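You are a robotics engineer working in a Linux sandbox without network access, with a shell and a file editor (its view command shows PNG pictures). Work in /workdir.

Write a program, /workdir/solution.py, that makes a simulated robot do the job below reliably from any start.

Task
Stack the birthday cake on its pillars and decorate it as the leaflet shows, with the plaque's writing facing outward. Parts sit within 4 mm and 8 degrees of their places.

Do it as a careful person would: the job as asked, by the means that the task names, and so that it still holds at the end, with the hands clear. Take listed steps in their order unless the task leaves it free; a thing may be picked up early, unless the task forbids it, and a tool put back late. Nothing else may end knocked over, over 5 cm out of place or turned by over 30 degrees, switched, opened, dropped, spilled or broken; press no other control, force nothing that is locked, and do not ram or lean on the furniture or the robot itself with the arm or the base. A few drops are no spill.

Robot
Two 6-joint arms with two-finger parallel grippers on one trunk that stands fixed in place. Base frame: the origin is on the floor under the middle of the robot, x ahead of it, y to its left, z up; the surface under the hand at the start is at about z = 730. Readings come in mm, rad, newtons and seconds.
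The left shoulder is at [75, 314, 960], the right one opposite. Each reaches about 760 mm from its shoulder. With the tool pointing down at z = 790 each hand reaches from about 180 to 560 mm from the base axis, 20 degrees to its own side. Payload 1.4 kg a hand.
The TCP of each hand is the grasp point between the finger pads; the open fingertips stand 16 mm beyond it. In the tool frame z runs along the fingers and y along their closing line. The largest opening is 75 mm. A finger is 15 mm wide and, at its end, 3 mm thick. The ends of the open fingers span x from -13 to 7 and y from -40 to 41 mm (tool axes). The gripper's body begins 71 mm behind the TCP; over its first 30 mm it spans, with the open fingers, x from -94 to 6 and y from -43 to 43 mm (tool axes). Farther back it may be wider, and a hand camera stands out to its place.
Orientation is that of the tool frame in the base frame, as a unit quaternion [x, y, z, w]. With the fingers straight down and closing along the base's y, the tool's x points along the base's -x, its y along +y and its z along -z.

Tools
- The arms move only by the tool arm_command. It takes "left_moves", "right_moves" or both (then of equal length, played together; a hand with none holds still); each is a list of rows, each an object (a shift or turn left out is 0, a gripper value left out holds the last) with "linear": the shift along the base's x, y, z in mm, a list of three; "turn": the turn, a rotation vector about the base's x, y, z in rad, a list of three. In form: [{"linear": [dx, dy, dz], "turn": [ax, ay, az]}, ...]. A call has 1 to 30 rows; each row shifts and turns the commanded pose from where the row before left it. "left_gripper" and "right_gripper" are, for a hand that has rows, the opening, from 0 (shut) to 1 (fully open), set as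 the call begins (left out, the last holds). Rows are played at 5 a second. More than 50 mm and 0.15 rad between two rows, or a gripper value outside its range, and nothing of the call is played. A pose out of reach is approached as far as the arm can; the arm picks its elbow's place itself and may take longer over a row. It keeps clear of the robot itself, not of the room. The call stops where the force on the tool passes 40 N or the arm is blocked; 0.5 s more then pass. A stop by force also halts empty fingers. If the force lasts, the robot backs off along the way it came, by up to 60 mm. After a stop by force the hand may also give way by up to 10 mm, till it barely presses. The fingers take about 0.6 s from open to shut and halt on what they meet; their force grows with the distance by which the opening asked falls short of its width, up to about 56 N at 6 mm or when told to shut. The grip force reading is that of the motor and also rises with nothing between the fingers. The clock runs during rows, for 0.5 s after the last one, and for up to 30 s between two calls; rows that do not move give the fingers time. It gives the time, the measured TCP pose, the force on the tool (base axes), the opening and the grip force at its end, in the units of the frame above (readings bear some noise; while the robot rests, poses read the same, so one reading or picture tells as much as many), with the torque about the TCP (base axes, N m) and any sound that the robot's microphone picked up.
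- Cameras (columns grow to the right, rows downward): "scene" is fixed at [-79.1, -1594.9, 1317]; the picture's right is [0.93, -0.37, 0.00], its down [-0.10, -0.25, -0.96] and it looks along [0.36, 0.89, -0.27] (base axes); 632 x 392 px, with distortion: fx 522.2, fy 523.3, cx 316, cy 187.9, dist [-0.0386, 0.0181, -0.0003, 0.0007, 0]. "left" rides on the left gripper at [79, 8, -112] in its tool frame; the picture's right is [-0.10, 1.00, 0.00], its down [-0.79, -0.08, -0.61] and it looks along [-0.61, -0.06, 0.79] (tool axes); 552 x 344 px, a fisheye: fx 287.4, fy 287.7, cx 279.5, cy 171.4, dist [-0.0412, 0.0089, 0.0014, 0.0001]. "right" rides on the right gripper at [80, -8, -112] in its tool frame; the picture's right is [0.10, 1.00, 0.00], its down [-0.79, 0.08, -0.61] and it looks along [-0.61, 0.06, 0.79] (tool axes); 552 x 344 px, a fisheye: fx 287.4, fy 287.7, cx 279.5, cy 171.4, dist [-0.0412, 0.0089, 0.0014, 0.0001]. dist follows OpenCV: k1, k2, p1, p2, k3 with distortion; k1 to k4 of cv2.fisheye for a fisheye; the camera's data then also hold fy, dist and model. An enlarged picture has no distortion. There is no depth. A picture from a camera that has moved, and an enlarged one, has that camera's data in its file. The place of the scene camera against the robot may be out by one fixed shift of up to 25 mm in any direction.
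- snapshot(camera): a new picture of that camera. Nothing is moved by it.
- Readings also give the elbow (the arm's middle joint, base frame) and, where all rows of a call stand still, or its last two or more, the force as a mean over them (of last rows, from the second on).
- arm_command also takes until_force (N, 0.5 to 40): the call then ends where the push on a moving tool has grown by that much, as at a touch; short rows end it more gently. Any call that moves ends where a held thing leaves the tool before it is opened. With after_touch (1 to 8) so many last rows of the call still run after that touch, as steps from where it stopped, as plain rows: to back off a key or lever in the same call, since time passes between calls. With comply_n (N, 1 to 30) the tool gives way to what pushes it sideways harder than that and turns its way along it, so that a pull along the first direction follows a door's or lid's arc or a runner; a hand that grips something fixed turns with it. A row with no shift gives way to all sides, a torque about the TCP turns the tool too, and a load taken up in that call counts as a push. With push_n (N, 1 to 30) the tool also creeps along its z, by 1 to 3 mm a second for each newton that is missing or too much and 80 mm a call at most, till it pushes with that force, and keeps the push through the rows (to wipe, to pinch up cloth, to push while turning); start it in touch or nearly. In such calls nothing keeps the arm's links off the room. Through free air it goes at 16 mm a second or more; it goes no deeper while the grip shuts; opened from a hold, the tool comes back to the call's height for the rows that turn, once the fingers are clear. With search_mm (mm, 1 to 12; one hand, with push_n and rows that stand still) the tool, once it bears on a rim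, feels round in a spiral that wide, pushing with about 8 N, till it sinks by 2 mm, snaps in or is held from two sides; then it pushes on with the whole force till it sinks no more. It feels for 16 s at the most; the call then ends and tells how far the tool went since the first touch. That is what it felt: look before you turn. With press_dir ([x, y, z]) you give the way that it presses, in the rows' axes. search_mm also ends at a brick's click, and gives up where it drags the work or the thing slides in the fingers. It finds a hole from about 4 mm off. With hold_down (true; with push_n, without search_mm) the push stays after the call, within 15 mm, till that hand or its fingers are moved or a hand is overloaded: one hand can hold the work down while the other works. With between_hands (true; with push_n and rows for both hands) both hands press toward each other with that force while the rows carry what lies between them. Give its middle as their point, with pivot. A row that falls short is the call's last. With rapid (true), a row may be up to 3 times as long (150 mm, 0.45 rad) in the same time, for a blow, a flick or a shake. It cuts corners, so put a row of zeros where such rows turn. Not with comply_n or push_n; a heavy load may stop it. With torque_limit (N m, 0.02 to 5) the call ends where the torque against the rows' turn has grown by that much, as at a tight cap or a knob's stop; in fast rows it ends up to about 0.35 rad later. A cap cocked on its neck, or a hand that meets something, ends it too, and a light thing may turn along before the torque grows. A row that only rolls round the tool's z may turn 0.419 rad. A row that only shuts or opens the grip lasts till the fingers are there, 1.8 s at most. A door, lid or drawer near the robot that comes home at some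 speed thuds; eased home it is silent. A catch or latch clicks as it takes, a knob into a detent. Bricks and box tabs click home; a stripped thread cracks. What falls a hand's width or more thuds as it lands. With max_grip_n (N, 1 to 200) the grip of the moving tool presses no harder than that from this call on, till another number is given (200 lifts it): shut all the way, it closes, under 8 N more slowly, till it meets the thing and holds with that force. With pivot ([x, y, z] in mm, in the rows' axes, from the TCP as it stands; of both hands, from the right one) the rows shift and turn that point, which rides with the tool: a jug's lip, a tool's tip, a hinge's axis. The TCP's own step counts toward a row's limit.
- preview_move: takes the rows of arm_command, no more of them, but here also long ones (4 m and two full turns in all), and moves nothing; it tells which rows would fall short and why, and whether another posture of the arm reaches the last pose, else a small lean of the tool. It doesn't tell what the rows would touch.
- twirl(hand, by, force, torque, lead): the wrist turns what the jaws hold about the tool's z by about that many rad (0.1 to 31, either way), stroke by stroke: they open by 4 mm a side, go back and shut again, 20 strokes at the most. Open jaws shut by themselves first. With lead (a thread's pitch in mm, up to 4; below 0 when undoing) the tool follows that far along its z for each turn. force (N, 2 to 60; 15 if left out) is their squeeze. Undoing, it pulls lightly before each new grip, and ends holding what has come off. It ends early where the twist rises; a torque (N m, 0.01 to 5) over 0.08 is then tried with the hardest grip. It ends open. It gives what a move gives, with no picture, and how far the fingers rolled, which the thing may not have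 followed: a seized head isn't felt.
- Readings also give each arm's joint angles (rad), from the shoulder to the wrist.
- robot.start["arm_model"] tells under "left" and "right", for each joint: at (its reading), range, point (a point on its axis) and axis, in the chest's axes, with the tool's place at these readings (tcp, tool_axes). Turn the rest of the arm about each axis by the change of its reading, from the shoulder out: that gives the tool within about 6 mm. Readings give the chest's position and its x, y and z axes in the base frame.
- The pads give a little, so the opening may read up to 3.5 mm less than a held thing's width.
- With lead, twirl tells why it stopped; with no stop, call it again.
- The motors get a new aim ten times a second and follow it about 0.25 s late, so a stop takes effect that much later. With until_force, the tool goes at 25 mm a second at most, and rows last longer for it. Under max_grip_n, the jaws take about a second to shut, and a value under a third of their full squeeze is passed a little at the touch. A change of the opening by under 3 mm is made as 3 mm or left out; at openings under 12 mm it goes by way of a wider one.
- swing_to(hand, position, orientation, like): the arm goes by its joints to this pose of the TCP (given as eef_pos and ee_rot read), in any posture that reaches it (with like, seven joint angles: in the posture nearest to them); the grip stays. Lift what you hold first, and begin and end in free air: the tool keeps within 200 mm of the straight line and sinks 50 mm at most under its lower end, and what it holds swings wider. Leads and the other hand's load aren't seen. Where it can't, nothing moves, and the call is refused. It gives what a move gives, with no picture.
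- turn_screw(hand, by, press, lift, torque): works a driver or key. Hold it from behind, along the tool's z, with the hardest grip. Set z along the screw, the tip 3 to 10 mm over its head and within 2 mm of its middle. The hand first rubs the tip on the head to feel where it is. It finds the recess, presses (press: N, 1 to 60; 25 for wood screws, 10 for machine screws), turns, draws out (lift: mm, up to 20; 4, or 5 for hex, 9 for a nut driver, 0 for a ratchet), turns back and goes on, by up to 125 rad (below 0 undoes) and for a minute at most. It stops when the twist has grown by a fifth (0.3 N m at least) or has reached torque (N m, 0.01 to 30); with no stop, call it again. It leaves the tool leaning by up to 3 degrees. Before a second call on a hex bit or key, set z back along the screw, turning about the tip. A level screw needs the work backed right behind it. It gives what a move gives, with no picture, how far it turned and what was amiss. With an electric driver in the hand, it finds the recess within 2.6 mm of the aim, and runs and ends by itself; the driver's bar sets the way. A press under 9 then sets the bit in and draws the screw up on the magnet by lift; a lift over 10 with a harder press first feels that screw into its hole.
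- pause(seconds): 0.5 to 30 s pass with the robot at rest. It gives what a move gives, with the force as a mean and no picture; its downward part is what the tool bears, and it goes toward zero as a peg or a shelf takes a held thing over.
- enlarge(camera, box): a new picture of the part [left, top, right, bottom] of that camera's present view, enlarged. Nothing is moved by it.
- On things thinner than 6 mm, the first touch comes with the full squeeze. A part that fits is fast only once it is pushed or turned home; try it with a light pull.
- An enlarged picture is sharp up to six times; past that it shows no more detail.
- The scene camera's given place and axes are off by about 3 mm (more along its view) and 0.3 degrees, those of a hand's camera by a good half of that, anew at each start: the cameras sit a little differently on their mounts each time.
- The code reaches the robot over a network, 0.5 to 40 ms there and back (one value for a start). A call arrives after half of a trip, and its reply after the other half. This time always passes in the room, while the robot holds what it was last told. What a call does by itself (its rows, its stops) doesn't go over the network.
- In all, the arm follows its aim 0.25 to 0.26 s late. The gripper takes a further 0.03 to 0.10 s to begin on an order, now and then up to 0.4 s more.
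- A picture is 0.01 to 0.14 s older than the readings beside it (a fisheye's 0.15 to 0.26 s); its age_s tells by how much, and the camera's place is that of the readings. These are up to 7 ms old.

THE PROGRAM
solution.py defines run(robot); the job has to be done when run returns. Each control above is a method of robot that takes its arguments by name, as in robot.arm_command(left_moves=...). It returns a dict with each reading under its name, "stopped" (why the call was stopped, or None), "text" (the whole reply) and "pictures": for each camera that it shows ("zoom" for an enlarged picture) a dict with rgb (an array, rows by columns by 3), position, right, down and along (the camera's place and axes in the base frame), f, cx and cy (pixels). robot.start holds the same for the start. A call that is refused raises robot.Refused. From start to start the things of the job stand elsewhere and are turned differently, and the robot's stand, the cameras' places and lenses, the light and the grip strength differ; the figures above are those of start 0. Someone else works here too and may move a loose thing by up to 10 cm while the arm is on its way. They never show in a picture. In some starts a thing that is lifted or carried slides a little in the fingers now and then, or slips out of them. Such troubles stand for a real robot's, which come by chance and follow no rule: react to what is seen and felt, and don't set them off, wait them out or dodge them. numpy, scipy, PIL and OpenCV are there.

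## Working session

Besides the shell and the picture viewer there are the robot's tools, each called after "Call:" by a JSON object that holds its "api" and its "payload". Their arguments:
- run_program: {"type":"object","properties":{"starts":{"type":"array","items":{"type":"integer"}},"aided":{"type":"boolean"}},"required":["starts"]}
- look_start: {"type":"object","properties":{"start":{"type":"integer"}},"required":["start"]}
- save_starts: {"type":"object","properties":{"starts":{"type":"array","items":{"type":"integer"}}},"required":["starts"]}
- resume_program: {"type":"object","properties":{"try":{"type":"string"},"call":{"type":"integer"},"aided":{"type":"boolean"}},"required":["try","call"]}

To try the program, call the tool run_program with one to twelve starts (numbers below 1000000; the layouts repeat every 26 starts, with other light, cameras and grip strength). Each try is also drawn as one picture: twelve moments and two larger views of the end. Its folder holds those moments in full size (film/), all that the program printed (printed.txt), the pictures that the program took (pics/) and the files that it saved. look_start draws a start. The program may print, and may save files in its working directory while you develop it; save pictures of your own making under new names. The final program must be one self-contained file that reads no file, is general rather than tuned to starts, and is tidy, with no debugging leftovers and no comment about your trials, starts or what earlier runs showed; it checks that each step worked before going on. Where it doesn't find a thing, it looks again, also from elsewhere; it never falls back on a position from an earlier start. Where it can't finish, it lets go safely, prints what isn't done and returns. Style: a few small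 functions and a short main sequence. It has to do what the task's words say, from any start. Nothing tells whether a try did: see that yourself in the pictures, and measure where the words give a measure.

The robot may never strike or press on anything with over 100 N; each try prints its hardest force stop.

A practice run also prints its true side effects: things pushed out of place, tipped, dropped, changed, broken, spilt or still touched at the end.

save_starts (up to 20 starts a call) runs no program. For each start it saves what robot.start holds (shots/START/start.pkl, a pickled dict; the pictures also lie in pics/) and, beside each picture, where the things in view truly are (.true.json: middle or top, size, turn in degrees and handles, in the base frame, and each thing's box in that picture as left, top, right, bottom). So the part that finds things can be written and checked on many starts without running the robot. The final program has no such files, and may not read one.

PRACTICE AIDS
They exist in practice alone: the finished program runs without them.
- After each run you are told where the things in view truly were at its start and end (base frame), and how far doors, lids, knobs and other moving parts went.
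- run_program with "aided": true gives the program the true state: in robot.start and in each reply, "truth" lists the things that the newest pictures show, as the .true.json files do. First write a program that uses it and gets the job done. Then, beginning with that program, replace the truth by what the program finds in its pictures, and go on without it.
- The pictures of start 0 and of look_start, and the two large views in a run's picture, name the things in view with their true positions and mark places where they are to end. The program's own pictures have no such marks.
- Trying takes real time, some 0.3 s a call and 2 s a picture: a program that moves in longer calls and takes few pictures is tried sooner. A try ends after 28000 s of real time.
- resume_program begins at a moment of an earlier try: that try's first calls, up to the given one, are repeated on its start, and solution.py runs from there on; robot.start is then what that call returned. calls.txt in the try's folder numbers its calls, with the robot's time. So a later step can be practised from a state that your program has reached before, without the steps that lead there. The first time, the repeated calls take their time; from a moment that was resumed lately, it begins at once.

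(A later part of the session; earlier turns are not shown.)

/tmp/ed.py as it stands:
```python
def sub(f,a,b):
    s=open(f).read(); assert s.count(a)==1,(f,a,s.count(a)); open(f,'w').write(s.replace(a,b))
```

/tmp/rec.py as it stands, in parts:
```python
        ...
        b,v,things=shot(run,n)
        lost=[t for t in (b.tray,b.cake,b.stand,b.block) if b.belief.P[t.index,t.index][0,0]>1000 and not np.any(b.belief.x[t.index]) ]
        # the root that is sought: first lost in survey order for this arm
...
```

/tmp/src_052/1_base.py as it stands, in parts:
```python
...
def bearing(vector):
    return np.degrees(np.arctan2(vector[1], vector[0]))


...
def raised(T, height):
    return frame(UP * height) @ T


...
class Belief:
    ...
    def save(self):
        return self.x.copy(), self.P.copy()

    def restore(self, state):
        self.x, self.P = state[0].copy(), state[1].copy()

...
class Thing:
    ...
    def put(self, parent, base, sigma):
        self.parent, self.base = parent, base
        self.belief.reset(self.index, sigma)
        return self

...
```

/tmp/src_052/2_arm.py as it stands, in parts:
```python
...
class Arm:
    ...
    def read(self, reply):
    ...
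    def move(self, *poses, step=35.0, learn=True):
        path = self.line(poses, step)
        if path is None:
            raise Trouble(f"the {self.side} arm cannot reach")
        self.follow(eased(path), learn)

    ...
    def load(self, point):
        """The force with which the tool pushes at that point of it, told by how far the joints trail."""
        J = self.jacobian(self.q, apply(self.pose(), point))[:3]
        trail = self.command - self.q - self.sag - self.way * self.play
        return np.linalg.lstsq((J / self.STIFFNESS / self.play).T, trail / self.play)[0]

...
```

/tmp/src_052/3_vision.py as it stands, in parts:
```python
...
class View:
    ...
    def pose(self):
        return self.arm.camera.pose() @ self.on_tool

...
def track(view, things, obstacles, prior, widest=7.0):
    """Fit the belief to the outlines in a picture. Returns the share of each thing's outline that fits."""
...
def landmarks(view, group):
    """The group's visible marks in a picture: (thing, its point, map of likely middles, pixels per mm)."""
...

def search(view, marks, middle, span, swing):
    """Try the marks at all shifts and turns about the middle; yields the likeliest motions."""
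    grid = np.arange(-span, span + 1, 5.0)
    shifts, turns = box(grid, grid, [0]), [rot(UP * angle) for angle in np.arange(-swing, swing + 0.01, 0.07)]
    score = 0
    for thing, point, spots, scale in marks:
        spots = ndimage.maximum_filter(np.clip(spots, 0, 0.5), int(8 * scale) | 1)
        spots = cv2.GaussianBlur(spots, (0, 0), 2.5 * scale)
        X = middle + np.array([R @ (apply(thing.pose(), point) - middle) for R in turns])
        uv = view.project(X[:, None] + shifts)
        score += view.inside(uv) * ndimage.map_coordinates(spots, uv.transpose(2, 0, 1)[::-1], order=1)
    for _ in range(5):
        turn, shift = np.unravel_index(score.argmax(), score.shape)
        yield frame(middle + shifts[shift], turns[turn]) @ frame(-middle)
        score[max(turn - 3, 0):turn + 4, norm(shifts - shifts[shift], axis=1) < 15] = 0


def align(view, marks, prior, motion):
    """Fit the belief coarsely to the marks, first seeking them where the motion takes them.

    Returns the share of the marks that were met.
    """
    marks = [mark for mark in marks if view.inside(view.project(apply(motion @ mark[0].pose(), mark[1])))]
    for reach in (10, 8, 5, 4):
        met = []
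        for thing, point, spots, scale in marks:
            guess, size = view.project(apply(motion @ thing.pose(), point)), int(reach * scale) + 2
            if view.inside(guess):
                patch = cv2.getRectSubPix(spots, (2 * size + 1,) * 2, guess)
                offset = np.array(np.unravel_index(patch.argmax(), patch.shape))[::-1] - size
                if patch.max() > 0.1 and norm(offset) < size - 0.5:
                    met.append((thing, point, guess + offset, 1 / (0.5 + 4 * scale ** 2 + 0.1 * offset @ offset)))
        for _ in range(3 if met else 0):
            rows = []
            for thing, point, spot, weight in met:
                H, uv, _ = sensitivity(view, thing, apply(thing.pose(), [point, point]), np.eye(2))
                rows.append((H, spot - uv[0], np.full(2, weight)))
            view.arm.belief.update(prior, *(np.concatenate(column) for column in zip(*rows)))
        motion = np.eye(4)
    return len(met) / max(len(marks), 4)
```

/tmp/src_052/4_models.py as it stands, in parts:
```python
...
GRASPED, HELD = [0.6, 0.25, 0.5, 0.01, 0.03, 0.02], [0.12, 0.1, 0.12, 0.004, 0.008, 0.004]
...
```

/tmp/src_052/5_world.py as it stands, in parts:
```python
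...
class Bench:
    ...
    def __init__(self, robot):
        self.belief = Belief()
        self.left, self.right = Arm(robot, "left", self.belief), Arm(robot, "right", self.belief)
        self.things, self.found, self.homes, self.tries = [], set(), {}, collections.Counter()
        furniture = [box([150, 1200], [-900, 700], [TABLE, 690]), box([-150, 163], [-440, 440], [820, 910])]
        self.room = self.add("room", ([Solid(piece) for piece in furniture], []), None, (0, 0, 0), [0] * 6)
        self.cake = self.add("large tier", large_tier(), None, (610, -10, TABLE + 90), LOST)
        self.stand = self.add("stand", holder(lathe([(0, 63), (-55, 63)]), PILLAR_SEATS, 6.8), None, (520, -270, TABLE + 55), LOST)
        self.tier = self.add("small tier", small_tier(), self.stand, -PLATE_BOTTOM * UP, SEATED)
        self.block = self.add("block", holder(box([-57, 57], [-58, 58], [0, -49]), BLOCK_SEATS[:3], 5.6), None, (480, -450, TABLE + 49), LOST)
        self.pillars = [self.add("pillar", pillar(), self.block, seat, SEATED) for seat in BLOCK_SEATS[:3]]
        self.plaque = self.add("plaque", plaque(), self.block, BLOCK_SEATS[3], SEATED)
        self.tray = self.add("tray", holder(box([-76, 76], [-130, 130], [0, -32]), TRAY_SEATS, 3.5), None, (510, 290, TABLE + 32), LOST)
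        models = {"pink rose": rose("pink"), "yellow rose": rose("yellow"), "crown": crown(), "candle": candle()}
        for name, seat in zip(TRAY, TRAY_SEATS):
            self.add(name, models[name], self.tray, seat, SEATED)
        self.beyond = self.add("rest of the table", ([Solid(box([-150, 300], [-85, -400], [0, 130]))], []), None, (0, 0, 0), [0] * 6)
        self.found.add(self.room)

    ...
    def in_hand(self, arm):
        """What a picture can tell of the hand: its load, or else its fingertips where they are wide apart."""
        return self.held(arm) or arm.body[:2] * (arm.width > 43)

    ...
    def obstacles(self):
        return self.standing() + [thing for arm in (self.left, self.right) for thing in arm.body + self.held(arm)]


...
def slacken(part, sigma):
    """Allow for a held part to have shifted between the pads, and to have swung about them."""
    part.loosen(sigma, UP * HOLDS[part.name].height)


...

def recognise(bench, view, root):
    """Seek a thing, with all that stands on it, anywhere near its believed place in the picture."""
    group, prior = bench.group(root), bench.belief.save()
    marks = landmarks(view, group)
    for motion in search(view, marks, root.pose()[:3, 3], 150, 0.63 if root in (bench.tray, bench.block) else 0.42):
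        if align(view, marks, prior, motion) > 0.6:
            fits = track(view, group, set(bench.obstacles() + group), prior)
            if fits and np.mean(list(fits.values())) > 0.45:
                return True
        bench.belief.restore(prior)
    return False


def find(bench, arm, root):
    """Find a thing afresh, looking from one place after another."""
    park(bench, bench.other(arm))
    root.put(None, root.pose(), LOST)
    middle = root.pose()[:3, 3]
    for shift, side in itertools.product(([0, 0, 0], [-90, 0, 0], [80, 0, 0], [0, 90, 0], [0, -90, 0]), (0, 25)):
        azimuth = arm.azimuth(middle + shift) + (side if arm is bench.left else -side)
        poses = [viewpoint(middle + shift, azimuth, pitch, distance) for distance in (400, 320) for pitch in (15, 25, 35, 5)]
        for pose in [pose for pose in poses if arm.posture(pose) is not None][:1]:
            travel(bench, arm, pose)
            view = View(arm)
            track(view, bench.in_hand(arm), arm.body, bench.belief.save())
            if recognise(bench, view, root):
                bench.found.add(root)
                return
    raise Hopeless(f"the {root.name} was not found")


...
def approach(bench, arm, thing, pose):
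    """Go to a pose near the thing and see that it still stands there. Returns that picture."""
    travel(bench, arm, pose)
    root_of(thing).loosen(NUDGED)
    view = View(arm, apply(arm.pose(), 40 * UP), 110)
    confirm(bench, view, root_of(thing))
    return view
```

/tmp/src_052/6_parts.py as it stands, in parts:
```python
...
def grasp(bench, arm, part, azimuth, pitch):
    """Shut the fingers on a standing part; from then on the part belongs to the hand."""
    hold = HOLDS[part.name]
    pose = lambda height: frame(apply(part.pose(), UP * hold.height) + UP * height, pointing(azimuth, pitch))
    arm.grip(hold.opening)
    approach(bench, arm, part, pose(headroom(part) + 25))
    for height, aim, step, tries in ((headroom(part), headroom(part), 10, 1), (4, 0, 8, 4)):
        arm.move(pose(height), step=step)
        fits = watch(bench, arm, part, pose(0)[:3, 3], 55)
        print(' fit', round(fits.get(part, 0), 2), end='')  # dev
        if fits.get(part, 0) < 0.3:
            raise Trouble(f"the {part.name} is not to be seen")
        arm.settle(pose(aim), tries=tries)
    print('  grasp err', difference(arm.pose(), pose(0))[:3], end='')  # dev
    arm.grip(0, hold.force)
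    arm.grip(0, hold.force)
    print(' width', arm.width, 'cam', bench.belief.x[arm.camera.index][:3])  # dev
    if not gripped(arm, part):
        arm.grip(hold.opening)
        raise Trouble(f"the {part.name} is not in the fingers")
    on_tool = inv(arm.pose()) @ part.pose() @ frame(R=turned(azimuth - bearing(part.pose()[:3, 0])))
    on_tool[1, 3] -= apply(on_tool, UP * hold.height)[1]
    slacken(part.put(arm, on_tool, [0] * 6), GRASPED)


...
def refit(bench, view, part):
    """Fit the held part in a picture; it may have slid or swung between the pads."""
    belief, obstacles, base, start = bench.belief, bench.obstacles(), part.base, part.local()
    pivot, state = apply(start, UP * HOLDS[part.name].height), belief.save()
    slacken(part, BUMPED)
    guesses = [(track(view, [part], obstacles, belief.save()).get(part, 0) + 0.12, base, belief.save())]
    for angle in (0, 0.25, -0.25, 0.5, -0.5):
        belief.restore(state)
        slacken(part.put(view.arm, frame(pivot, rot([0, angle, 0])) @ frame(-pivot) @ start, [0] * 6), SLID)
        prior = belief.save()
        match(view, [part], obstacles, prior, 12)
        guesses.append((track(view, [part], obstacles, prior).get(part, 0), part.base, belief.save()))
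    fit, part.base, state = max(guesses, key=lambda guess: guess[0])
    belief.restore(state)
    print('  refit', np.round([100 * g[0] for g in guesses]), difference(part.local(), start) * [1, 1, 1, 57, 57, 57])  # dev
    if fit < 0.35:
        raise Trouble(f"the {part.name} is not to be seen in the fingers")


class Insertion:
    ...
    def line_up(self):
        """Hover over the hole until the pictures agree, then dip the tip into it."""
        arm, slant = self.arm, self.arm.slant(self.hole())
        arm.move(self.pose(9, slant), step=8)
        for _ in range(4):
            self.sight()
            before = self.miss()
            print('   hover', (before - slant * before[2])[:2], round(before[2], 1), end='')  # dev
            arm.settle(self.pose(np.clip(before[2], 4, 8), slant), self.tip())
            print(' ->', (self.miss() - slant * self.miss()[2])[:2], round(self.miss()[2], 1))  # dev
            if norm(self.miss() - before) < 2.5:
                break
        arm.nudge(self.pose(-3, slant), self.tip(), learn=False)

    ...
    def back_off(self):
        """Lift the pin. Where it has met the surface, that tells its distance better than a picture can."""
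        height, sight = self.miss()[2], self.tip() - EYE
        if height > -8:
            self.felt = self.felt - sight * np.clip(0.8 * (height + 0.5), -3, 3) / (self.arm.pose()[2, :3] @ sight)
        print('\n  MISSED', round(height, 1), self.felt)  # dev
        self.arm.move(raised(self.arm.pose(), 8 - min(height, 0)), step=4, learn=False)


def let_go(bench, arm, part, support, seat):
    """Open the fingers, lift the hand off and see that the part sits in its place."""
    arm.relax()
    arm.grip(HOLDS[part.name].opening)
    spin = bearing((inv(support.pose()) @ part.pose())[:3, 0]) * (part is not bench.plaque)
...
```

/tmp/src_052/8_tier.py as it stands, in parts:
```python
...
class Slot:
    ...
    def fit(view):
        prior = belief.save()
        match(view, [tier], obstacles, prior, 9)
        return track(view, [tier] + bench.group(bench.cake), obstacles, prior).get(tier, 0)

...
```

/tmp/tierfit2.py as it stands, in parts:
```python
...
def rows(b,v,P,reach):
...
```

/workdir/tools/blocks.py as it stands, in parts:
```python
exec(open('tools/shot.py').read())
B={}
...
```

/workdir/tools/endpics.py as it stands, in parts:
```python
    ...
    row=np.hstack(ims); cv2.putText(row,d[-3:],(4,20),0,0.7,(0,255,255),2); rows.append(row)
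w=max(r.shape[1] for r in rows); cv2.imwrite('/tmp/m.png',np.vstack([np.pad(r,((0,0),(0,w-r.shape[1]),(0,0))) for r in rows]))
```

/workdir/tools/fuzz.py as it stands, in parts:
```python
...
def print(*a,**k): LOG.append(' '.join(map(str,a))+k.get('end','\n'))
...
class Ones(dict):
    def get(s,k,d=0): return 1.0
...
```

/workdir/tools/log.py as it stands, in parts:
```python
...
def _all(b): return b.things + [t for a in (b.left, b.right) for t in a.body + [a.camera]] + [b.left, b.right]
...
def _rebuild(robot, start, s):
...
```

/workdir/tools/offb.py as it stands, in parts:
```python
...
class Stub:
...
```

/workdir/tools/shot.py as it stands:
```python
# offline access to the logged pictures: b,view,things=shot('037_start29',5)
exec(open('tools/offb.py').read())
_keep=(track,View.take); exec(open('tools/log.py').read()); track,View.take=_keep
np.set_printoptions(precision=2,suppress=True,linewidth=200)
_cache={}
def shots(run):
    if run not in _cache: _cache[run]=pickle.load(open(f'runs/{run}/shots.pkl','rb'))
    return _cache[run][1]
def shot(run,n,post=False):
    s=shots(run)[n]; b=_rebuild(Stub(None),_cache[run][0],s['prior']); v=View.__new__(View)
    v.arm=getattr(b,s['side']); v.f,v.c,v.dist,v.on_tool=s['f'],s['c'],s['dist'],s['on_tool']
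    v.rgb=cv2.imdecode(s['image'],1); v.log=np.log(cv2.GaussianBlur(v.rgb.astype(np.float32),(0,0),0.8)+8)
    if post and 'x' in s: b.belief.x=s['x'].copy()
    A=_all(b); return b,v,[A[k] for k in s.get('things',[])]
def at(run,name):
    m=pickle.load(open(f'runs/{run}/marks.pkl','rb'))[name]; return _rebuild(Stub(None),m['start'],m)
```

```bash
cd /workdir; export OMP_NUM_THREADS=1; sed -i '/lost=\[/d; s/b.belief.P\[t.index,t.index\]\[0,0\]/np.diag(b.belief.P)[t.index][0]/' /tmp/rec.py
python3 /tmp/rec.py 054_start155 054_start129 054_start181 054_start207 > /tmp/r1.txt 2>&1 & python3 /tmp/rec.py 054_start151 054_start148 054_start122 054_start100 > /tmp/r2.txt 2>&1; wait; cat /tmp/r1.txt /tmp/r2.txt | cut -c1-220
```

```text
054_start155 0 tray a0.93 f0.91 n13 (500,330,3) | a0.93 f0.91 n13 (500,330,3) | a0.93 f0.91 n13 (500,330,3) | a0.93 f0.91 n13 (500,330,3) | a0.93 f0.91 n13 (500,330,3)
054_start155 1 large tier a1.00 f0.77 n1 (609,0,2)
054_start155 2 large tier a1.00 f0.88 n1 (603,6,2)
054_start155 3 stand a1.00 f0.94 n1 (599,-252,-1) | a0.86 f0.33 n1 (587,-222,-2) | a0.71 f0.35 n1 (567,-256,-2) | a0.86 f0.34 n1 (588,-286,0) | a0.86 f0.37 n1 (624,-286,0)
054_start155 4 block a0.89 f0.79 n4 (615,-433,18) | a0.67 f0.49 n4 (570,-505,-8) | a0.89 f0.78 n4 (615,-433,18)
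054_start129 0 tray a0.93 f0.92 n13 (501,329,4) | a0.93 f0.92 n13 (501,329,4) | a0.93 f0.92 n13 (501,329,4) | a0.93 f0.92 n13 (501,329,4)
054_start129 1 large tier a1.00 f0.80 n1 (607,-1,1)
054_start129 2 large tier a1.00 f0.79 n1 (602,6,2)
054_start129 3 stand a1.00 f0.94 n1 (598,-251,-1) | a0.71 f0.34 n1 (587,-218,-2) | a0.86 f0.11 n1 (519,-264,9) | a0.86 f0.34 n1 (583,-286,-1)
054_start129 4 block a0.67 f0.46 n4 (569,-496,-10) | a0.89 f0.78 n4 (614,-434,18) | a0.67 f0.36 n4 (589,-506,4) | a0.78 f0.44 n4 (569,-496,-10)
054_start181 0 tray a0.93 f0.92 n13 (501,330,3) | a0.93 f0.92 n13 (501,330,3) | a0.93 f0.92 n13 (501,330,3) | a0.93 f0.92 n13 (501,330,3)
054_start181 1 large tier a1.00 f0.85 n1 (611,1,2)
054_start181 2 large tier a1.00 f0.83 n1 (604,6,2)
054_start181 3 stand a1.00 f0.91 n1 (597,-255,-1) | a0.71 f0.33 n1 (585,-225,-3) | a0.86 f0.36 n1 (588,-286,0) | a0.86 f0.37 n1 (626,-289,-0)
054_start181 4 block a0.67 f0.43 n4 (561,-495,-12) | a0.67 f0.45 n4 (562,-498,-12)
054_start181 5 block 
054_start181 6 block 
054_start181 7 block 
054_start181 8 block a0.89 f0.70 n4 (612,-440,17) | a0.89 f0.70 n4 (612,-440,17) | a0.89 f0.70 n4 (612,-440,17) | a0.89 f0.70 n4 (612,-440,17)
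054_start207 0 tray a0.93 f0.94 n13 (501,329,4) | a0.93 f0.94 n13 (501,329,4) | a0.93 f0.94 n13 (501,329,4) | a0.93 f0.94 n13 (501,329,4) | a0.93 f0.94 n13 (501,329,4)
054_start207 1 large tier a1.00 f0.77 n1 (610,-0,2)
054_start207 2 large tier a1.00 f0.84 n1 (603,6,2) | a1.00 f0.83 n1 (603,6,2)
054_start207 3 stand a1.00 f0.91 n1 (598,-255,-1) | a0.86 f0.31 n1 (585,-224,-2) | a0.86 f0.33 n1 (587,-287,-0)
054_start207 4 block a0.67 f0.41 n4 (565,-496,-15) | a0.78 f0.48 n4 (568,-500,-12)
054_start151 0 tray a0.93 f0.91 n14 (466,329,-19) | a0.93 f0.91 n14 (466,329,-19) | a1.00 f0.91 n14 (466,329,-19) | a0.93 f0.91 n14 (466,329,-19)
054_start151 1 large tier a1.00 f0.75 n1 (620,27,2)
054_start151 2 large tier a1.00 f0.78 n1 (611,31,2)
054_start151 3 stand a1.00 f0.90 n1 (556,-229,6) | a0.71 f0.38 n1 (539,-190,7) | a0.86 f0.32 n1 (546,-265,6)
054_start151 4 block a0.78 f0.71 n4 (546,-455,3) | a0.78 f0.71 n4 (546,-455,3) | a0.78 f0.71 n4 (546,-455,3)
054_start148 0 tray a0.93 f0.90 n14 (482,307,25) | a0.93 f0.90 n14 (482,307,25) | a0.93 f0.90 n14 (482,307,25) | a0.93 f0.90 n14 (482,307,25)
054_start148 1 large tier a1.00 f0.82 n1 (589,-39,0)
054_start148 2 large tier a1.00 f0.88 n1 (587,-26,3)
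054_start148 3 stand a1.00 f0.86 n1 (416,-293,-4) | a0.71 f0.12 n1 (649,-191,18) | a0.71 f0.36 n1 (399,-255,-5) | a0.80 f0.54 n1 (377,-291,-5)
054_start148 4 block a0.78 f0.83 n4 (606,-496,-13) | a0.78 f0.82 n4 (607,-496,-12) | a0.78 f0.83 n4 (606,-496,-13)
054_start122 0 tray a1.00 f0.91 n14 (483,307,25) | a1.00 f0.91 n14 (483,307,25) | a1.00 f0.91 n14 (483,307,25) | a1.00 f0.91 n14 (483,307,25) | a1.00 f0.91 n14 (483,307,25)
054_start122 1 large tier a1.00 f0.77 n1 (590,-38,0)
054_start122 2 large tier a1.00 f0.77 n1 (588,-27,3)
054_start122 3 stand a1.00 f0.77 n1 (416,-293,-3) | a0.80 f0.45 n1 (377,-291,-4) | a0.83 f0.31 n1 (399,-257,-4)
054_start122 4 block 
054_start122 5 block a0.67 f0.70 n4 (610,-480,-11)
054_start100 0 tray a1.00 f0.93 n14 (487,316,2) | a1.00 f0.93 n14 (487,316,2) | a1.00 f0.93 n14 (487,316,2) | a1.00 f0.93 n14 (487,316,2)
054_start100 1 large tier a1.00 f0.84 n1 (652,2,2) | a1.00 f0.84 n1 (652,2,2)
054_start100 2 large tier 
054_start100 3 large tier 
054_start100 4 large tier 
054_start100 5 large tier a0.73 f0.19 n1 (710,31,17) | a1.00 f0.77 n1 (646,21,6)
054_start100 6 stand a1.00 f0.83 n1 (507,-246,2) | a0.86 f0.30 n1 (528,-212,2) | a0.71 f0.27 n1 (463,-247,2) | a0.71 f0.27 n1 (485,-212,2) | a0.71 f0.21 n1 (512,-185,-4)
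054_start100 7 block a0.78 f0.75 n3 (601,-421,-9) | a0.67 f0.41 n4 (587,-488,-4) | a0.78 f0.75 n3 (600,-421,-9)
```

```bash
cd /workdir; export OMP_NUM_THREADS=1; python3 - <<'E'
exec(open('tools/shot.py').read())
ims=[]
for run,n in [('054_start181',4),('054_start181',5),('054_start181',6),('054_start181',7),('054_start181',8),('054_start100',2)]:
    b,v,_=shot(run,n); im=v.rgb[...,::-1].copy(); cv2.putText(im,f'{run} {n}',(4,16),0,0.5,(0,255,255)); ims.append(im)
cv2.imwrite('/tmp/m.png',np.vstack([np.hstack(ims[k:k+2]) for k in (0,2,4)]))
E
ls runs/*/shots.pkl | wc -l; ls -d runs/04[5-9]* runs/05[01]*
```

```text
97
runs/045_start78
runs/045_start79
runs/045_start80
runs/045_start81
runs/046_start79
runs/046_start82
runs/046_start84
runs/046_start85
runs/046_start87
runs/046_start88
runs/047_start88
runs/048_start101
runs/048_start92
runs/048_start93
runs/048_start94
runs/048_start97
runs/048_start99
runs/049_start100
runs/049_start103
runs/049_start105
runs/049_start108
runs/049_start90
runs/049_start95
runs/050_start100
runs/050_start103
runs/050_start105
runs/050_start122
runs/051_start109
runs/051_start112
runs/051_start115
runs/051_start117
runs/051_start124
runs/051_start128
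```

View /tmp/m.png

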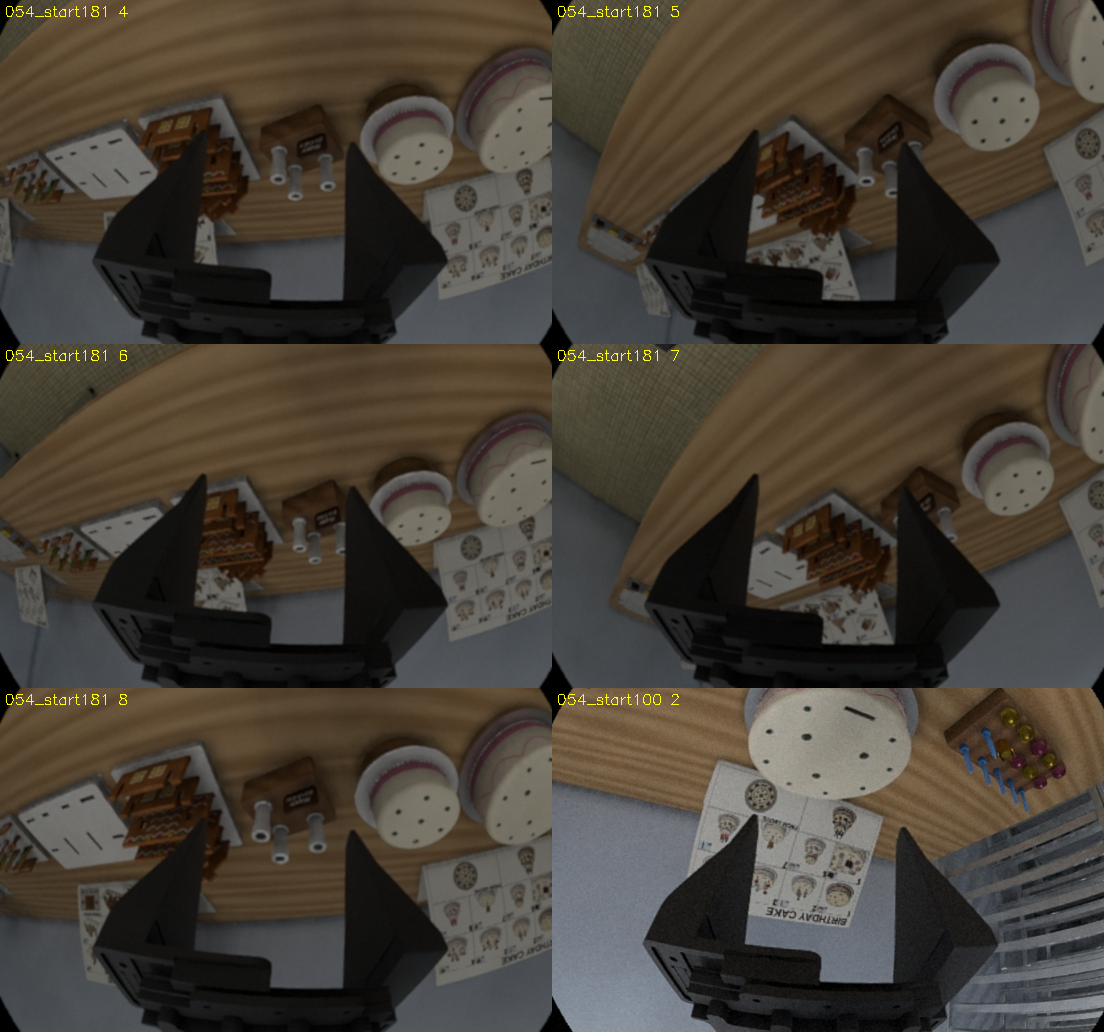

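```bash
cd /workdir; export OMP_NUM_THREADS=1; cat > /tmp/rec2.py <<'E'
import sys,time,inspect
exec(open('tools/shot.py').read())
src=open('src/3_vision.py').read(); a=src.index('def search('); exec(src[a:src.index('def align(')].replace('range(5)','range(20)'))
for run,n,name in [('054_start181',4,'block'),('054_start207',4,'block'),('054_start181',5,'block'),('054_start181',6,'block'),('054_start122',4,'block'),('054_start100',2,'cake'),('054_start100',3,'cake'),('054_start100',4,'cake')]:
        b,v,things=shot(run,n); root=getattr(b,name)
        track(v, b.in_hand(v.arm), v.arm.body, b.belief.save())
        group,prior=b.group(root),b.belief.save()
        marks=landmarks(v,group); out=[]; t0=time.time()
        for k,motion in enumerate(search(v, marks, root.pose()[:3, 3], 150, 0.63 if root in (b.tray, b.block) else 0.42)):
            M=motion@root.pose()
            a=align(v,marks,prior,motion); T=root.pose()
            if a>0.6:
                fits=track(v,group,set(b.obstacles()+group),prior); T=root.pose()
                out.append(f"{k}: a{a:.2f} f{np.mean(list(fits.values()) or 0):.2f} ({T[0,3]:.0f},{T[1,3]:.0f},{bearing(T[:3,0]):.0f})")
            elif k<3: out.append(f"{k}: a{a:.2f} [{M[0,3]:.0f},{M[1,3]:.0f},{bearing(M[:3,0]):.0f}]")
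            b.belief.restore(prior)
        print(run,n,root.name,len(marks),root.pose()[:2,3],round(time.time()-t0,1),' | '.join(out))
E
python3 /tmp/rec2.py
```

```text
054_start181 4 block 9 [ 480. -450.] 5.8 0: a0.67 f0.43 (561,-495,-12) | 1: a0.67 f0.45 (562,-498,-12) | 2: a0.22 [495,-490,4]
054_start207 4 block 9 [ 480. -450.] 7.7 0: a0.67 f0.41 (565,-496,-15) | 1: a0.44 [550,-490,-0] | 2: a0.78 f0.48 (568,-500,-12) | 5: a0.67 f0.75 (614,-437,17) | 6: a0.67 f0.39 (567,-494,-13) | 8: a0.67 f0.41 (568,-497,-15) | 16: a0.67 f0.75 (614,-437,17)
054_start181 5 block 9 [ 480. -450.] 4.4 0: a0.44 [515,-485,-24] | 1: a0.33 [565,-500,4] | 2: a0.44 [555,-540,12]
054_start181 6 block 9 [ 480. -450.] 4.1 0: a0.44 [545,-490,-8] | 1: a0.56 [560,-495,-16] | 2: a0.56 [575,-495,-12]
054_start122 4 block 9 [ 480. -450.] 4.8 0: a0.56 [630,-490,-16] | 1: a0.44 [595,-490,-4] | 2: a0.44 [540,-495,16]
054_start100 2 large tier 11 [651.69   1.81] 8.5 0: a0.45 [667,-23,10] | 1: a0.45 [742,7,22] | 2: a0.55 [617,77,-14] | 8: a0.73 f0.17 (712,130,-9) | 9: a1.00 f0.79 (646,26,8) | 16: a0.64 f0.13 (802,29,6) | 18: a0.64 f0.16 (736,82,-14)
054_start100 3 large tier 11 [651.69   1.81] 5.0 0: a0.55 [612,2,10] | 1: a0.45 [652,27,10] | 2: a0.27 [612,-78,10]
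054_start100 4 large tier 11 [651.69   1.81] 6.4 0: a0.45 [752,112,-22] | 1: a0.45 [622,-18,-18] | 2: a0.45 [577,67,10] | 16: a0.64 f0.17 (591,-157,31)
```

```bash
cd /workdir; export OMP_NUM_THREADS=1; cat > /tmp/rec3.py <<'E'
import glob,pickle,numpy as np,collections
exec(open('tools/shot.py').read())
names=None; rows=[]
for f in sorted(glob.glob('runs/0*/shots.pkl')):
    run=f.split('/')[1]
    if int(run[:3])<44: continue
    st,S=pickle.load(open(f,'rb'))
    if names is None:
        b=_rebuild(Stub(None),st,S[0]['prior']); names=[t.name for t in _all(b)[:-2]]
    for n,s in enumerate(S):
        if s['dist'] is not None and s.get('fits') and s['things'] and names[s['things'][0]] in('large tier','stand','block','tray','small tier'):
            nxt=n+1<len(S) and S[n+1]['dist'] is not None and S[n+1]['side']==s['side'] and n>8
            rows.append((round(float(np.mean(list(s['fits'].values()))),2),names[s['things'][0]],len(s['fits']),run,n,'again' if nxt else ''))
rows.sort(); print(len(rows)); 
import builtins
for r in rows:
    if r[0]<0.69: builtins.print(r)
builtins.print(collections.Counter((r[1],int(r[0]*10)) for r in rows))
E
python3 /tmp/rec3.py
```

```text
290
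(0.19, 'large tier', 1, '049_start100', 4, '')
(0.22, 'large tier', 1, '049_start100', 3, '')
(0.41, 'block', 4, '050_start103', 4, '')
(0.42, 'block', 4, '049_start103', 4, '')
(0.45, 'block', 4, '054_start181', 4, '')
(0.46, 'block', 4, '054_start129', 4, '')
(0.48, 'block', 4, '054_start207', 4, '')
(0.58, 'large tier', 1, '050_start100', 3, '')
(0.65, 'block', 4, '044_start57', 4, '')
(0.65, 'large tier', 1, '046_start87', 1, '')
(0.66, 'block', 4, '044_start70', 8, '')
(0.66, 'large tier', 1, '048_start99', 1, '')
(0.67, 'block', 4, '048_start93', 4, '')
(0.67, 'block', 4, '051_start109', 4, '')
(0.67, 'large tier', 1, '048_start94', 1, '')
(0.68, 'block', 4, '044_start76', 4, '')
(0.68, 'block', 4, '044_start8', 4, '')
(0.68, 'large tier', 1, '044_start57', 2, '')
(0.68, 'large tier', 1, '051_start112', 1, '')
(0.68, 'large tier', 3, '049_start105', 34, '')
Counter({('large tier', 7): 66, ('large tier', 8): 37, ('tray', 9): 32, ('stand', 8): 29, ('stand', 10): 27, ('stand', 9): 23, ('block', 8): 18, ('block', 7): 16, ('tray', 8): 11, ('large tier', 6): 7, ('block', 6): 6, ('block', 4): 5, ('stand', 7): 5, ('large tier', 9): 2, ('block', 9): 2, ('large tier', 1): 1, ('large tier', 2): 1, ('large tier', 5): 1, ('tray', 7): 1})
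```

```bash
cd /workdir; export OMP_NUM_THREADS=1; cat /tmp/ed.py; python3 - <<'E'
exec(open('/tmp/ed.py').read())
f='src/5_world.py'
sub(f,'''def recognise(bench, view, root):
    """Seek a thing, with all that stands on it, anywhere near its believed place in the picture."""''','''def recognise(bench, view, root, least):
    """Seek a thing, with all that stands on it, near its believed place; at `least` so much of its outlines has to fit."""''')
sub(f,'''            if fits and np.mean(list(fits.values())) > 0.45:
                return True''','''            if fits and np.mean(list(fits.values())) > least:
                return True''')
sub(f,'''    """Find a thing afresh, looking from one place after another."""''','''    """Find a thing afresh, looking from one place after another. A poor likeness counts only in the last looks."""''')
sub(f,'''    for shift, side in itertools.product(([0, 0, 0], [-90, 0, 0], [80, 0, 0], [0, 90, 0], [0, -90, 0]), (0, 25)):
''','''    looks = itertools.product(([0, 0, 0], [-90, 0, 0], [80, 0, 0], [0, 90, 0], [0, -90, 0]), (0, 25))
    for (shift, side), least in zip(looks, np.linspace(0.6, 0.45, 10)):
''')
sub(f,'if recognise(bench, view, root):','if recognise(bench, view, root, least):')
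sub(f,'self.things, self.found, self.homes, self.tries = [], set(), {}, collections.Counter()','self.things, self.found, self.homes, self.as_taken, self.tries = [], set(), {}, {}, collections.Counter()')
sub('src/3_vision.py','''    for _ in range(5):
        turn, shift''','''    for _ in range(12):
        turn, shift''')
f='src/6_parts.py'
sub(f,'''    slacken(part.put(arm, on_tool, [0] * 6), GRASPED)
''','''    bench.as_taken[part] = on_tool
    slacken(part.put(arm, on_tool, [0] * 6), GRASPED)
''')
sub(f,'.get(part, 0) + 0.12, base','.get(part, 0) + 0.15, base')
sub(f,'''        self.arm.move(raised(self.arm.pose(), 8 - min(height, 0)), step=4, learn=False)
''','''        self.arm.move(raised(self.arm.pose(), 8 - min(height, 0)), step=4, learn=False)

    def think_again(self):
        """Forget what was seen and felt of the part since it was taken; things behind it can mislead."""
        slacken(self.part.put(self.arm, self.bench.as_taken[self.part], [0] * 6), GRASPED)
        self.felt = np.zeros(3)
''')
sub(f,'''    for _ in range(4):
        refit(bench, approach(bench, arm, support, insertion.pose(25)), part)
''','''    for misses in range(4):
        view = approach(bench, arm, support, insertion.pose(25))
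        if misses == 2:
            insertion.think_again()
        refit(bench, view, part)
''')
E
grep -n "recognise\|refit(\|set_in(\|search(" src/[1-9]*.py; sed -n '/^class Thing/,/^class /p' src/1_base.py | head -60; grep -n "recognise\|set_in\|def find\|refit" tools/fuzz.py tools/offb.py
```

```text
def sub(f,a,b):
    s=open(f).read(); assert s.count(a)==1,(f,a,s.count(a)); open(f,'w').write(s.replace(a,b))
src/3_vision.py:192:def search(view, marks, middle, span, swing):
src/5_world.py:159:def recognise(bench, view, root, least):
src/5_world.py:163:    for motion in search(view, marks, root.pose()[:3, 3], 150, 0.63 if root in (bench.tray, bench.block) else 0.42):
src/5_world.py:185:            if recognise(bench, view, root, least):
src/6_parts.py:87:def refit(bench, view, part):
src/6_parts.py:210:def set_in(bench, arm, part, support, seat, azimuth):
src/6_parts.py:216:        refit(bench, view, part)
src/6_parts.py:238:    set_in(bench, arm, part, support, seat, setting)
src/6_parts.py:245:        set_in(bench, arm, part, holder, seat, choose(bench, arm, part, holder.pose() @ frame(seat))[2])
class Thing:
    """A rigid body whose pose on its parent (a thing, an arm or the room) is part of the belief.

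    Its marks (point, colour, radius) are the spots by which it is found in a picture.
    """

    def __init__(self, belief, name, solids=(), marks=()):
        self.belief, self.name, self.solids, self.marks = belief, name, list(solids), list(marks)
        self.index = belief.add([0] * 6)
        self.parent, self.base = None, np.eye(4)

    def put(self, parent, base, sigma):
        self.parent, self.base = parent, base
        self.belief.reset(self.index, sigma)
        return self

    def loosen(self, sigma, about=(0, 0, 0)):
        """Allow for a shift, and for a turn about that point of the thing."""
        spread = np.block([[np.eye(3), np.cross(about, np.eye(3)).T], [np.zeros((3, 3)), np.eye(3)]]) * sigma
        self.belief.P[np.ix_(self.index, self.index)] += spread @ spread.T

    def local(self):
        x = self.belief.x[self.index]
        return self.base @ frame(x[:3], rot(x[3:]))

    def pose(self):
        return self.parent.pose() @ self.local() if self.parent else self.local()

    def twists(self):
        """How each state moves the body: velocity at the base origin above, spin below."""
        J = self.parent.twists() if self.parent else np.zeros((6, len(self.belief.x)))
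        T = self.pose()
        axes = (T @ inv(self.local()) @ self.base)[:3, :3]
        J[:3, self.index[:3]], J[3:, self.index[3:]] = axes, axes
        J[:3, self.index[3:]] = np.cross(T[:3, 3], axes.T).T
        return J
tools/fuzz.py:38:def refit(bench,view,part):
tools/offb.py:28:    global look,recognise,View,drive,confirm
tools/offb.py:43:    def recognise(bench,view,root,*a,**k):
```

```bash
cd /workdir; cat src/7_slide.py src/8_tier.py | grep -v '# dev$'
```

```text
# ---------------------------------------------------------------- sliding things over the table

def dragged(pose, seat, shifts):
    """Where the large tier's middle ends, and how far it is turned, when the pillar in that seat makes the shifts."""
    handle, angle = apply(pose, seat)[:2] + shifts, np.full(len(shifts), np.radians(bearing(pose[:3, :3] @ seat)))
    radius, friction_radius = norm(seat), 112
    for _ in range(10):
        sideways = np.cos(angle) * shifts[:, 1] - np.sin(angle) * shifts[:, 0]
        angle = angle + radius * sideways / 10 / (radius ** 2 + friction_radius ** 2)
    return handle - radius * np.c_[np.cos(angle), np.sin(angle)], (np.degrees(angle) - bearing(seat) + 180) % 360 - 180


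def best_drag(cake, seat, goal, yaw):
    """The shift of a pillar that brings the large tier nearest to the goal and yaw: (miss, shift, new pose)."""
    shifts = box(np.arange(-250, 251, 5), np.arange(-120, 121, 5), [0])
    middles, yaws = dragged(cake.pose(), seat, shifts[:, :2])
    misses = norm(np.c_[(middles - goal) / [12, 12], (yaws - yaw) / 6], axis=1)
    k = misses.argmin()
    return misses[k], shifts[k], frame([*middles[k], cake.pose()[2, 3]], turned(yaws[k]))


def free_spot(wish, radius, *things):
    """The spot on the table nearest to the wish that has none of the things within the radius."""
    spots = box(np.arange(-10, 121, 5), np.arange(-80, 81, 5), [0])[:, :2] + wish
    footprints = [cv2.convexHull(np.float32(apply(thing.pose(), thing.solids[0].points)[:, :2])) for thing in things]
    gap = lambda spot: min(-cv2.pointPolygonTest(footprint, spot, True) for footprint in footprints)
    return min(spots, key=lambda spot: norm(spot - wish) + 5 * max(0, radius - gap(spot)))


def drag(bench, arm, pillar, seat, goal, yaw):
    """Draw the large tier along by the pillar in the hand, stretch by stretch."""
    cake, start, peg, force = bench.cake, arm.pose(), pillar.local()[:3, 3], 7.0
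    for _ in range(8):
        shift = best_drag(cake, seat, goal, yaw)[1]
        if norm(shift) < 13:
            return
        before, way = pillar.pose()[:3, 3], shift / norm(shift)
        here = frame((before - apply(start, peg)) * [1, 1, 0]) @ start
        try:
            arm.haul(here, frame(way * min(norm(shift), 70)) @ here, peg, force * way - UP)
        finally:
            moved = (pillar.pose()[:3, 3] - before) * [1, 1, 0]
            (middle,), (angle,) = dragged(cake.pose(), seat, moved[None, :2])
            cake.put(None, frame([*middle, TABLE + 90], turned(angle)), [4, 4, 0.4, 0, 0, 0]).loosen([0, 0, 0, 0, 0, 0.1], seat)
        force = np.clip(arm.load(peg) @ way, 5, 11) if norm(moved) > 20 else force + 0.5
        confirm(bench, View(arm, cake.pose()[:3, 3], 130), cake)


def slide_cake(bench, wish, yaw, handles=3):
    """Slide the large tier toward that spot and yaw, by so many of its pillars in turn."""
    arm, cake, goal = bench.right, bench.cake, free_spot(wish, 160, bench.stand, bench.tray, bench.block)
    pillars = [pillar for pillar in bench.pillars if pillar.parent is cake and bench.tier.parent is not cake]
    for _ in range(handles if pillars else 0):
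        if norm([*(cake.pose()[:2, 3] - goal) / 12, (bearing(cake.pose()[:3, 0]) - yaw) / 6]) < 1.6:
            return
        put_back(bench, arm)
        park(bench, bench.left)
        pillar = min(pillars, key=lambda pillar: best_drag(cake, pillar.base[:3, 3], goal, yaw)[0])
        seat = pillar.base[:3, 3]
        pitch, taking, _ = choose(bench, arm, pillar, best_drag(cake, seat, goal, yaw)[2] @ frame(seat), bench.group(cake))
        grasp(bench, arm, pillar, taking, pitch)
        try:
            drag(bench, arm, pillar, seat, goal, yaw)
        finally:
            let_go(bench, arm, pillar, cake, seat)


class Cup:
    """The right hand's open fingers, cupped round the top edge of the stand or of the tier on it, to draw it to a goal.

    The hand's lean is three angles: pitched over the thing, skewed from the way, and heeled away from the shoulder.
    """

    POINT = np.array([5, 0, 1.0])

    def __init__(self, bench, thing, goal):
        self.bench, self.arm, self.thing, self.goal, self.lean = bench, bench.right, thing, np.r_[goal, 0], None

    def way(self):
        return (self.goal - self.thing.pose()[:3, 3]) * [1, 1, 0]

    def stride(self):
        """The next stretch of the way, bent round the large tier."""
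        step = self.way() * min(1, 60 / norm(self.way()))
        radial = (self.thing.pose()[:3, 3] + step - self.bench.cake.pose()[:3, 3]) * [1, 1, 0]
        return step + radial * max(0, 215 / norm(radial) - 1)

    def pose(self, gap):
        """The tool pose with the fingers so far behind the thing."""
        pitch, skew, heel = self.lean
        middle, away = self.thing.pose()[:3, 3], bearing(-self.stride()) + skew
        axes = rot(polar(np.radians(heel), self.arm.azimuth(middle) - 90)) @ pointing(away, pitch)
        return frame(middle + polar(50.5 + gap, away, -3), axes) @ frame(-self.POINT)

    def suit(self):
        """Choose the lean that serves best at both ends of the way."""
        room = Clearance(self.bench, self.arm, but=[self.thing, self.bench.stand])

        def merit(lean):
            self.lean = pitch, skew, heel = lean
            ends = self.pose(14), frame(self.way()) @ self.pose(0)
            return min(rate(self.arm, room, T, 30, T[:3, 3]) for T in ends) - pitch / 10 - skew ** 2 / 100 - heel ** 2 / 20

        self.lean = max(itertools.product(range(10, 50, 5), (0, 12, -12, 24, -24), (0, 4, 8)), key=merit)
        if merit(self.lean) < -12:
            raise Unreachable("there is no way to slide the stand")

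    def draw(self, force):
        """Draw the stand along by one stretch, then look where it is."""
        arm, stand, start, stride = self.arm, self.bench.stand, self.pose(0), self.stride()
        poses = glide(arm.pose(), start, 2) + glide(start, frame(stride) @ start, 5)
        drive({arm: arm.strained(poses, self.POINT, force * (stride / norm(stride) - UP * np.tan(np.radians(self.lean[0]))))})
        moved = (apply(arm.pose(), self.POINT) - apply(start, self.POINT)) * [1, 1, 0]
        stand.put(None, frame(moved) @ stand.pose(), [4, 4, 0.3, 0, 0, 0.06])
        confirm(self.bench, View(arm, self.thing.pose()[:3, 3], 90), stand)


def shove(bench, thing, goal, force):
    """Slide the stand to the goal by the thing: the stand itself, or the tier on it."""
    arm, stand, cup = bench.right, bench.stand, Cup(bench, thing, goal)
    if norm(cup.way()) < 16:
        return
    park(bench, bench.left)
    arm.grip(70)
    cup.suit()
    approach(bench, arm, thing, raised(cup.pose(14), 30))
    arm.move(cup.pose(14), step=8)
    watch(bench, arm, stand, thing.pose()[:3, 3], 90)
    arm.settle(cup.pose(9), cup.POINT, tries=2)
    bench.homes.setdefault(stand, (None, stand.pose()[:3, 3]))
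    for _ in range(8):
        if norm(cup.way()) >= 12:
            cup.draw(force)
    arm.relax()
    arm.move(frame(-10 * arm.pose()[:3, 0] * [1, 1, 0] + 5 * UP) @ arm.pose(), raised(arm.pose(), 30), step=8)
    if norm(cup.way()) > 25:
        raise Trouble("the stand does not follow the hand")


# ---------------------------------------------------------------- carrying the small tier

def upright(T):
    return frame(T[:3, 3], turned(bearing(T[:3, 0])))


class Slot:
    """A hand turned on its side. The plate's rim lies on its lower finger, and the upper one keeps it there.

    The fingers never shut on the plate, as they would crush it. The hand may swing about the point of contact.
    """

    GAP, SLOPE, SQUEEZE, OUT = 14.0, 30, 2.2, 35

    def __init__(self, arm, angle, roll, swing, weight):
        self.arm, self.outward, self.weight, self.engaged = arm, polar(1, angle), weight, False
        self.axes, self.usual, self.swing = pointing(angle + 180, 90 - self.SLOPE, roll), swing, swing
        self.point = np.array([-2, -np.sign(self.axes[2, 1]) * self.GAP / 2, 7])

    def hand(self, contact, yaw):
        """The tool pose that has the rim at that point, with the tier at that yaw."""
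        swing = rot([0, -np.sign(self.point[1]) * np.radians(self.swing), 0])
        return frame(contact, turned(yaw) @ self.axes @ swing) @ frame(-self.point)

    def pose(self, place, out):
        return self.hand(apply(upright(place), (84 + out) * self.outward + PLATE_BOTTOM * UP), bearing(place[:3, 0]))

    def suit(self, bench, place, lift):
        """Choose the swing that leaves the arm most to spare with the tier at that place and lifted off it."""
        arm, room = self.arm, Clearance(bench, self.arm, self.GAP, but=[bench.tier])

        def strain(swing):
            self.swing = swing
            path = [arm.posture(self.pose(raised(place, up), out)) for up, out in ((0, self.OUT), (0, 0), (lift, 0))]
            if any(q is None for q in path):
                return np.inf
            elbow, slack = np.array(path)[:, 2], np.minimum(path - arm.range[:, 0], arm.range[:, 1] - path).min()
            excess = np.array([1.05 - elbow.min(), elbow.max() - 2.45, 0.35 - slack]).clip(0)
            return 30 * excess.sum() - room.along(path, 14.0) + 0.3 * abs(swing - self.usual)

        self.swing = min(self.usual + np.arange(-10, 11, 2), key=strain)

    def contact(self):
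        return apply(self.arm.pose(), self.point)

    def holds(self, tier):
        """Is the lower finger's tip under the plate?"""
        tip = apply(inv(tier.pose()) @ self.arm.pose(), [1.5, self.point[1], 14.6])
        return norm(tip[:2]) < 82 and tip[2] < PLATE_BOTTOM + 2

    def enter(self, bench):
        arm, tier = self.arm, bench.tier
        self.suit(bench, tier.pose(), 135)
        arm.grip(24)
        approach(bench, arm, tier, self.pose(tier.pose(), self.OUT))
        self.engaged = True
        for out in (22, 10, 2):
            arm.move(self.pose(tier.pose(), out), step=5)
            fits = watch(bench, arm, tier, apply(tier.pose(), 54 * self.outward + PLATE_BOTTOM * UP), 70)
            if fits.get(tier, 0) < 0.5:
                raise Trouble("the small tier is not where it should be")
            arm.settle(self.pose(tier.pose(), out), self.point)
        arm.grip(self.GAP)

    def plan(self, contact, yaw, steps, share):
        """Commands that bring the rim's place to that point, with the tier at that yaw."""
        start, goal = self.arm.pose() @ frame(self.point), self.hand(contact, yaw) @ frame(self.point)
        poses = [between(start, goal, s) @ frame(-self.point) for s in np.linspace(0, 1, steps)]
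        return self.arm.strained(poses, self.point, share[0] * self.weight * UP - share[1] * self.SQUEEZE * turned(yaw) @ self.outward)

    def loosen(self):
        self.arm.relax()
        self.arm.grip(22)

    def leave(self, tier):
        self.arm.move(frame(self.OUT * upright(tier.pose())[:3, :3] @ self.outward) @ self.arm.pose(), step=5)


def sight_tier(bench, slots):
    """Fit the carried tier in both hands' pictures, one after the other in the order that fits better."""
    tier, belief, obstacles = bench.tier, bench.belief, bench.obstacles()
    views = [View(slot.arm, tier.pose()[:3, 3] - 50 * UP, 130) for slot in slots]

    def fit(view):
        prior = belief.save()
        match(view, [tier], obstacles, prior, 9)
        return track(view, [tier] + bench.group(bench.cake), obstacles, prior).get(tier, 0)

    start, guesses = belief.save(), []
    for order in (views, views[::-1]):
        belief.restore(start)
        guesses.append(([fit(view) for view in order], belief.save()))
    fits, state = max(guesses, key=lambda guess: sum(guess[0]))
    belief.restore(state)
    if max(fits) < 0.4:
        raise Trouble("the small tier is not to be seen on the hands")


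def bear(bench, slots, goal, step=6.0, share=(1, 1), learn=True):
    """Carry the small tier on both hands to the goal, then look where it is.

    `share` is the part of its weight that the hands bear, and of their push toward each other.
    """
    tier = bench.tier
    before = np.array([slot.contact() for slot in slots])
    aims = apply(goal @ inv(tier.pose()), before)
    yaw = bearing(aims[0] - aims[1]) - bearing(slots[0].outward)
    steps = max(4, int(norm(aims - before, axis=1).max() / step) + 2)
    try:
        drive({slot.arm: slot.plan(aim, yaw, steps, share) for slot, aim in zip(slots, aims)})
    finally:
        after = np.array([slot.contact() for slot in slots])
        old, new = (ends[0] - ends[1] for ends in (before, after))
        motion = frame(after.mean(0), rot(np.cross(old, new) / norm(old) / norm(new))) @ frame(-before.mean(0))
        tier.put(None, motion @ tier.pose(), [4, 4, 4, 0.03, 0.03, 0.005])
    for slot, aim, reached in zip(slots, aims, after):
        slot.weight = np.clip(slot.weight + learn * 0.05 * (aim - reached)[2], 1.5, 4.5)
    sight_tier(bench, slots)


def rest_on(bench, support, seat):
    bench.found.discard(bench.tier)
    bench.tier.put(support, frame(seat), [1.2, 1.2, 0.5, 0.005, 0.005, 0.02])


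def take_up(bench, slots):
    """Lift the small tier a little, its studs still in the stand, and set it down again unless both hands have it."""
    tier, start = bench.tier, bench.tier.pose()
    bench.found.add(tier.put(None, start, NUDGED))
    try:
        for height, share in ((0, 0.3), (10, 1)):
            bear(bench, slots, raised(start, height), 3, (share, 1), learn=height > 0)
            if not all(slot.holds(tier) for slot in slots):
                raise Trouble("a finger is not under the small tier's plate")
    except Trouble:
        with contextlib.suppress(Trouble):
            bear(bench, slots, start, 3, (0, 0.4), learn=False)
        rest_on(bench, *bench.homes[tier])
        raise
    bear(bench, slots, raised(start, 25), 3)


def land(bench, slots, support, seat):
    """Carry the small tier over to the support and lower its studs into their sockets."""
    tier = bench.tier
    place = lambda height: raised(support.pose() @ frame(seat), height)
    studs = lambda: apply(tier.pose() - place(0), np.array(PILLAR_SEATS) - 74 * UP)
    bear(bench, slots, raised(upright(tier.pose()), max(0, 38 - studs()[:, 2].mean())))
    for slot in slots:
        slot.suit(bench, place(0), 38)
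    bear(bench, slots, raised(between(tier.pose(), place(38), 0.5), max(0, studs()[:, 2].mean() - 38) / 2))
    bear(bench, slots, place(38))
    for _ in range(4):
        for _ in range(4):
            bear(bench, slots, place(22), 3, learn=False)
            if norm(studs()[:, :2], axis=1).max() < 2:
                break
        bear(bench, slots, place(4), 3, learn=False)
        if studs()[:, 2].max() < 10:
            bear(bench, slots, place(-1), 3, (0, 0.4), learn=False)
            return rest_on(bench, support, seat)
    raise Trouble("the small tier's studs do not find their sockets")


def release(slots, tier):
    """Loosen both hands before either one leaves the plate."""
    for slot in slots:
        with contextlib.suppress(Trouble):
            slot.loosen()
    for slot in slots:
        with contextlib.suppress(Trouble):
            slot.leave(tier)


def stack(bench):
    """Lift the small tier off its stand with both hands and set it on the pillars, or else back on the stand."""
    tier = bench.tier
    angle = 104 - (bearing(tier.pose()[:3, 0]) + bearing(bench.cake.pose()[:3, 0])) / 2
    slots = [Slot(bench.right, angle - 180, 90, -22, 2.5), Slot(bench.left, angle, -90, -15, 3.3)]
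    try:
        for slot in slots:
            slot.enter(bench)
        take_up(bench, slots)
        land(bench, slots, bench.cake, UP * (PILLAR_HEIGHT - PLATE_BOTTOM))
    except Trouble as trouble:
        with contextlib.suppress(Trouble):
            if tier.parent is None:
                land(bench, slots, *bench.homes[tier])
        raise trouble if tier.parent else Hopeless(str(trouble))
    finally:
        release([slot for slot in slots if slot.engaged], tier)
    fits = [watch(bench, slot.arm, tier, tier.pose()[:3, 3] - 60 * UP, 130).get(tier, 0) for slot in slots]
    if max(fits) < 0.5:
        raise Hopeless("the small tier does not sit on the pillars")
```

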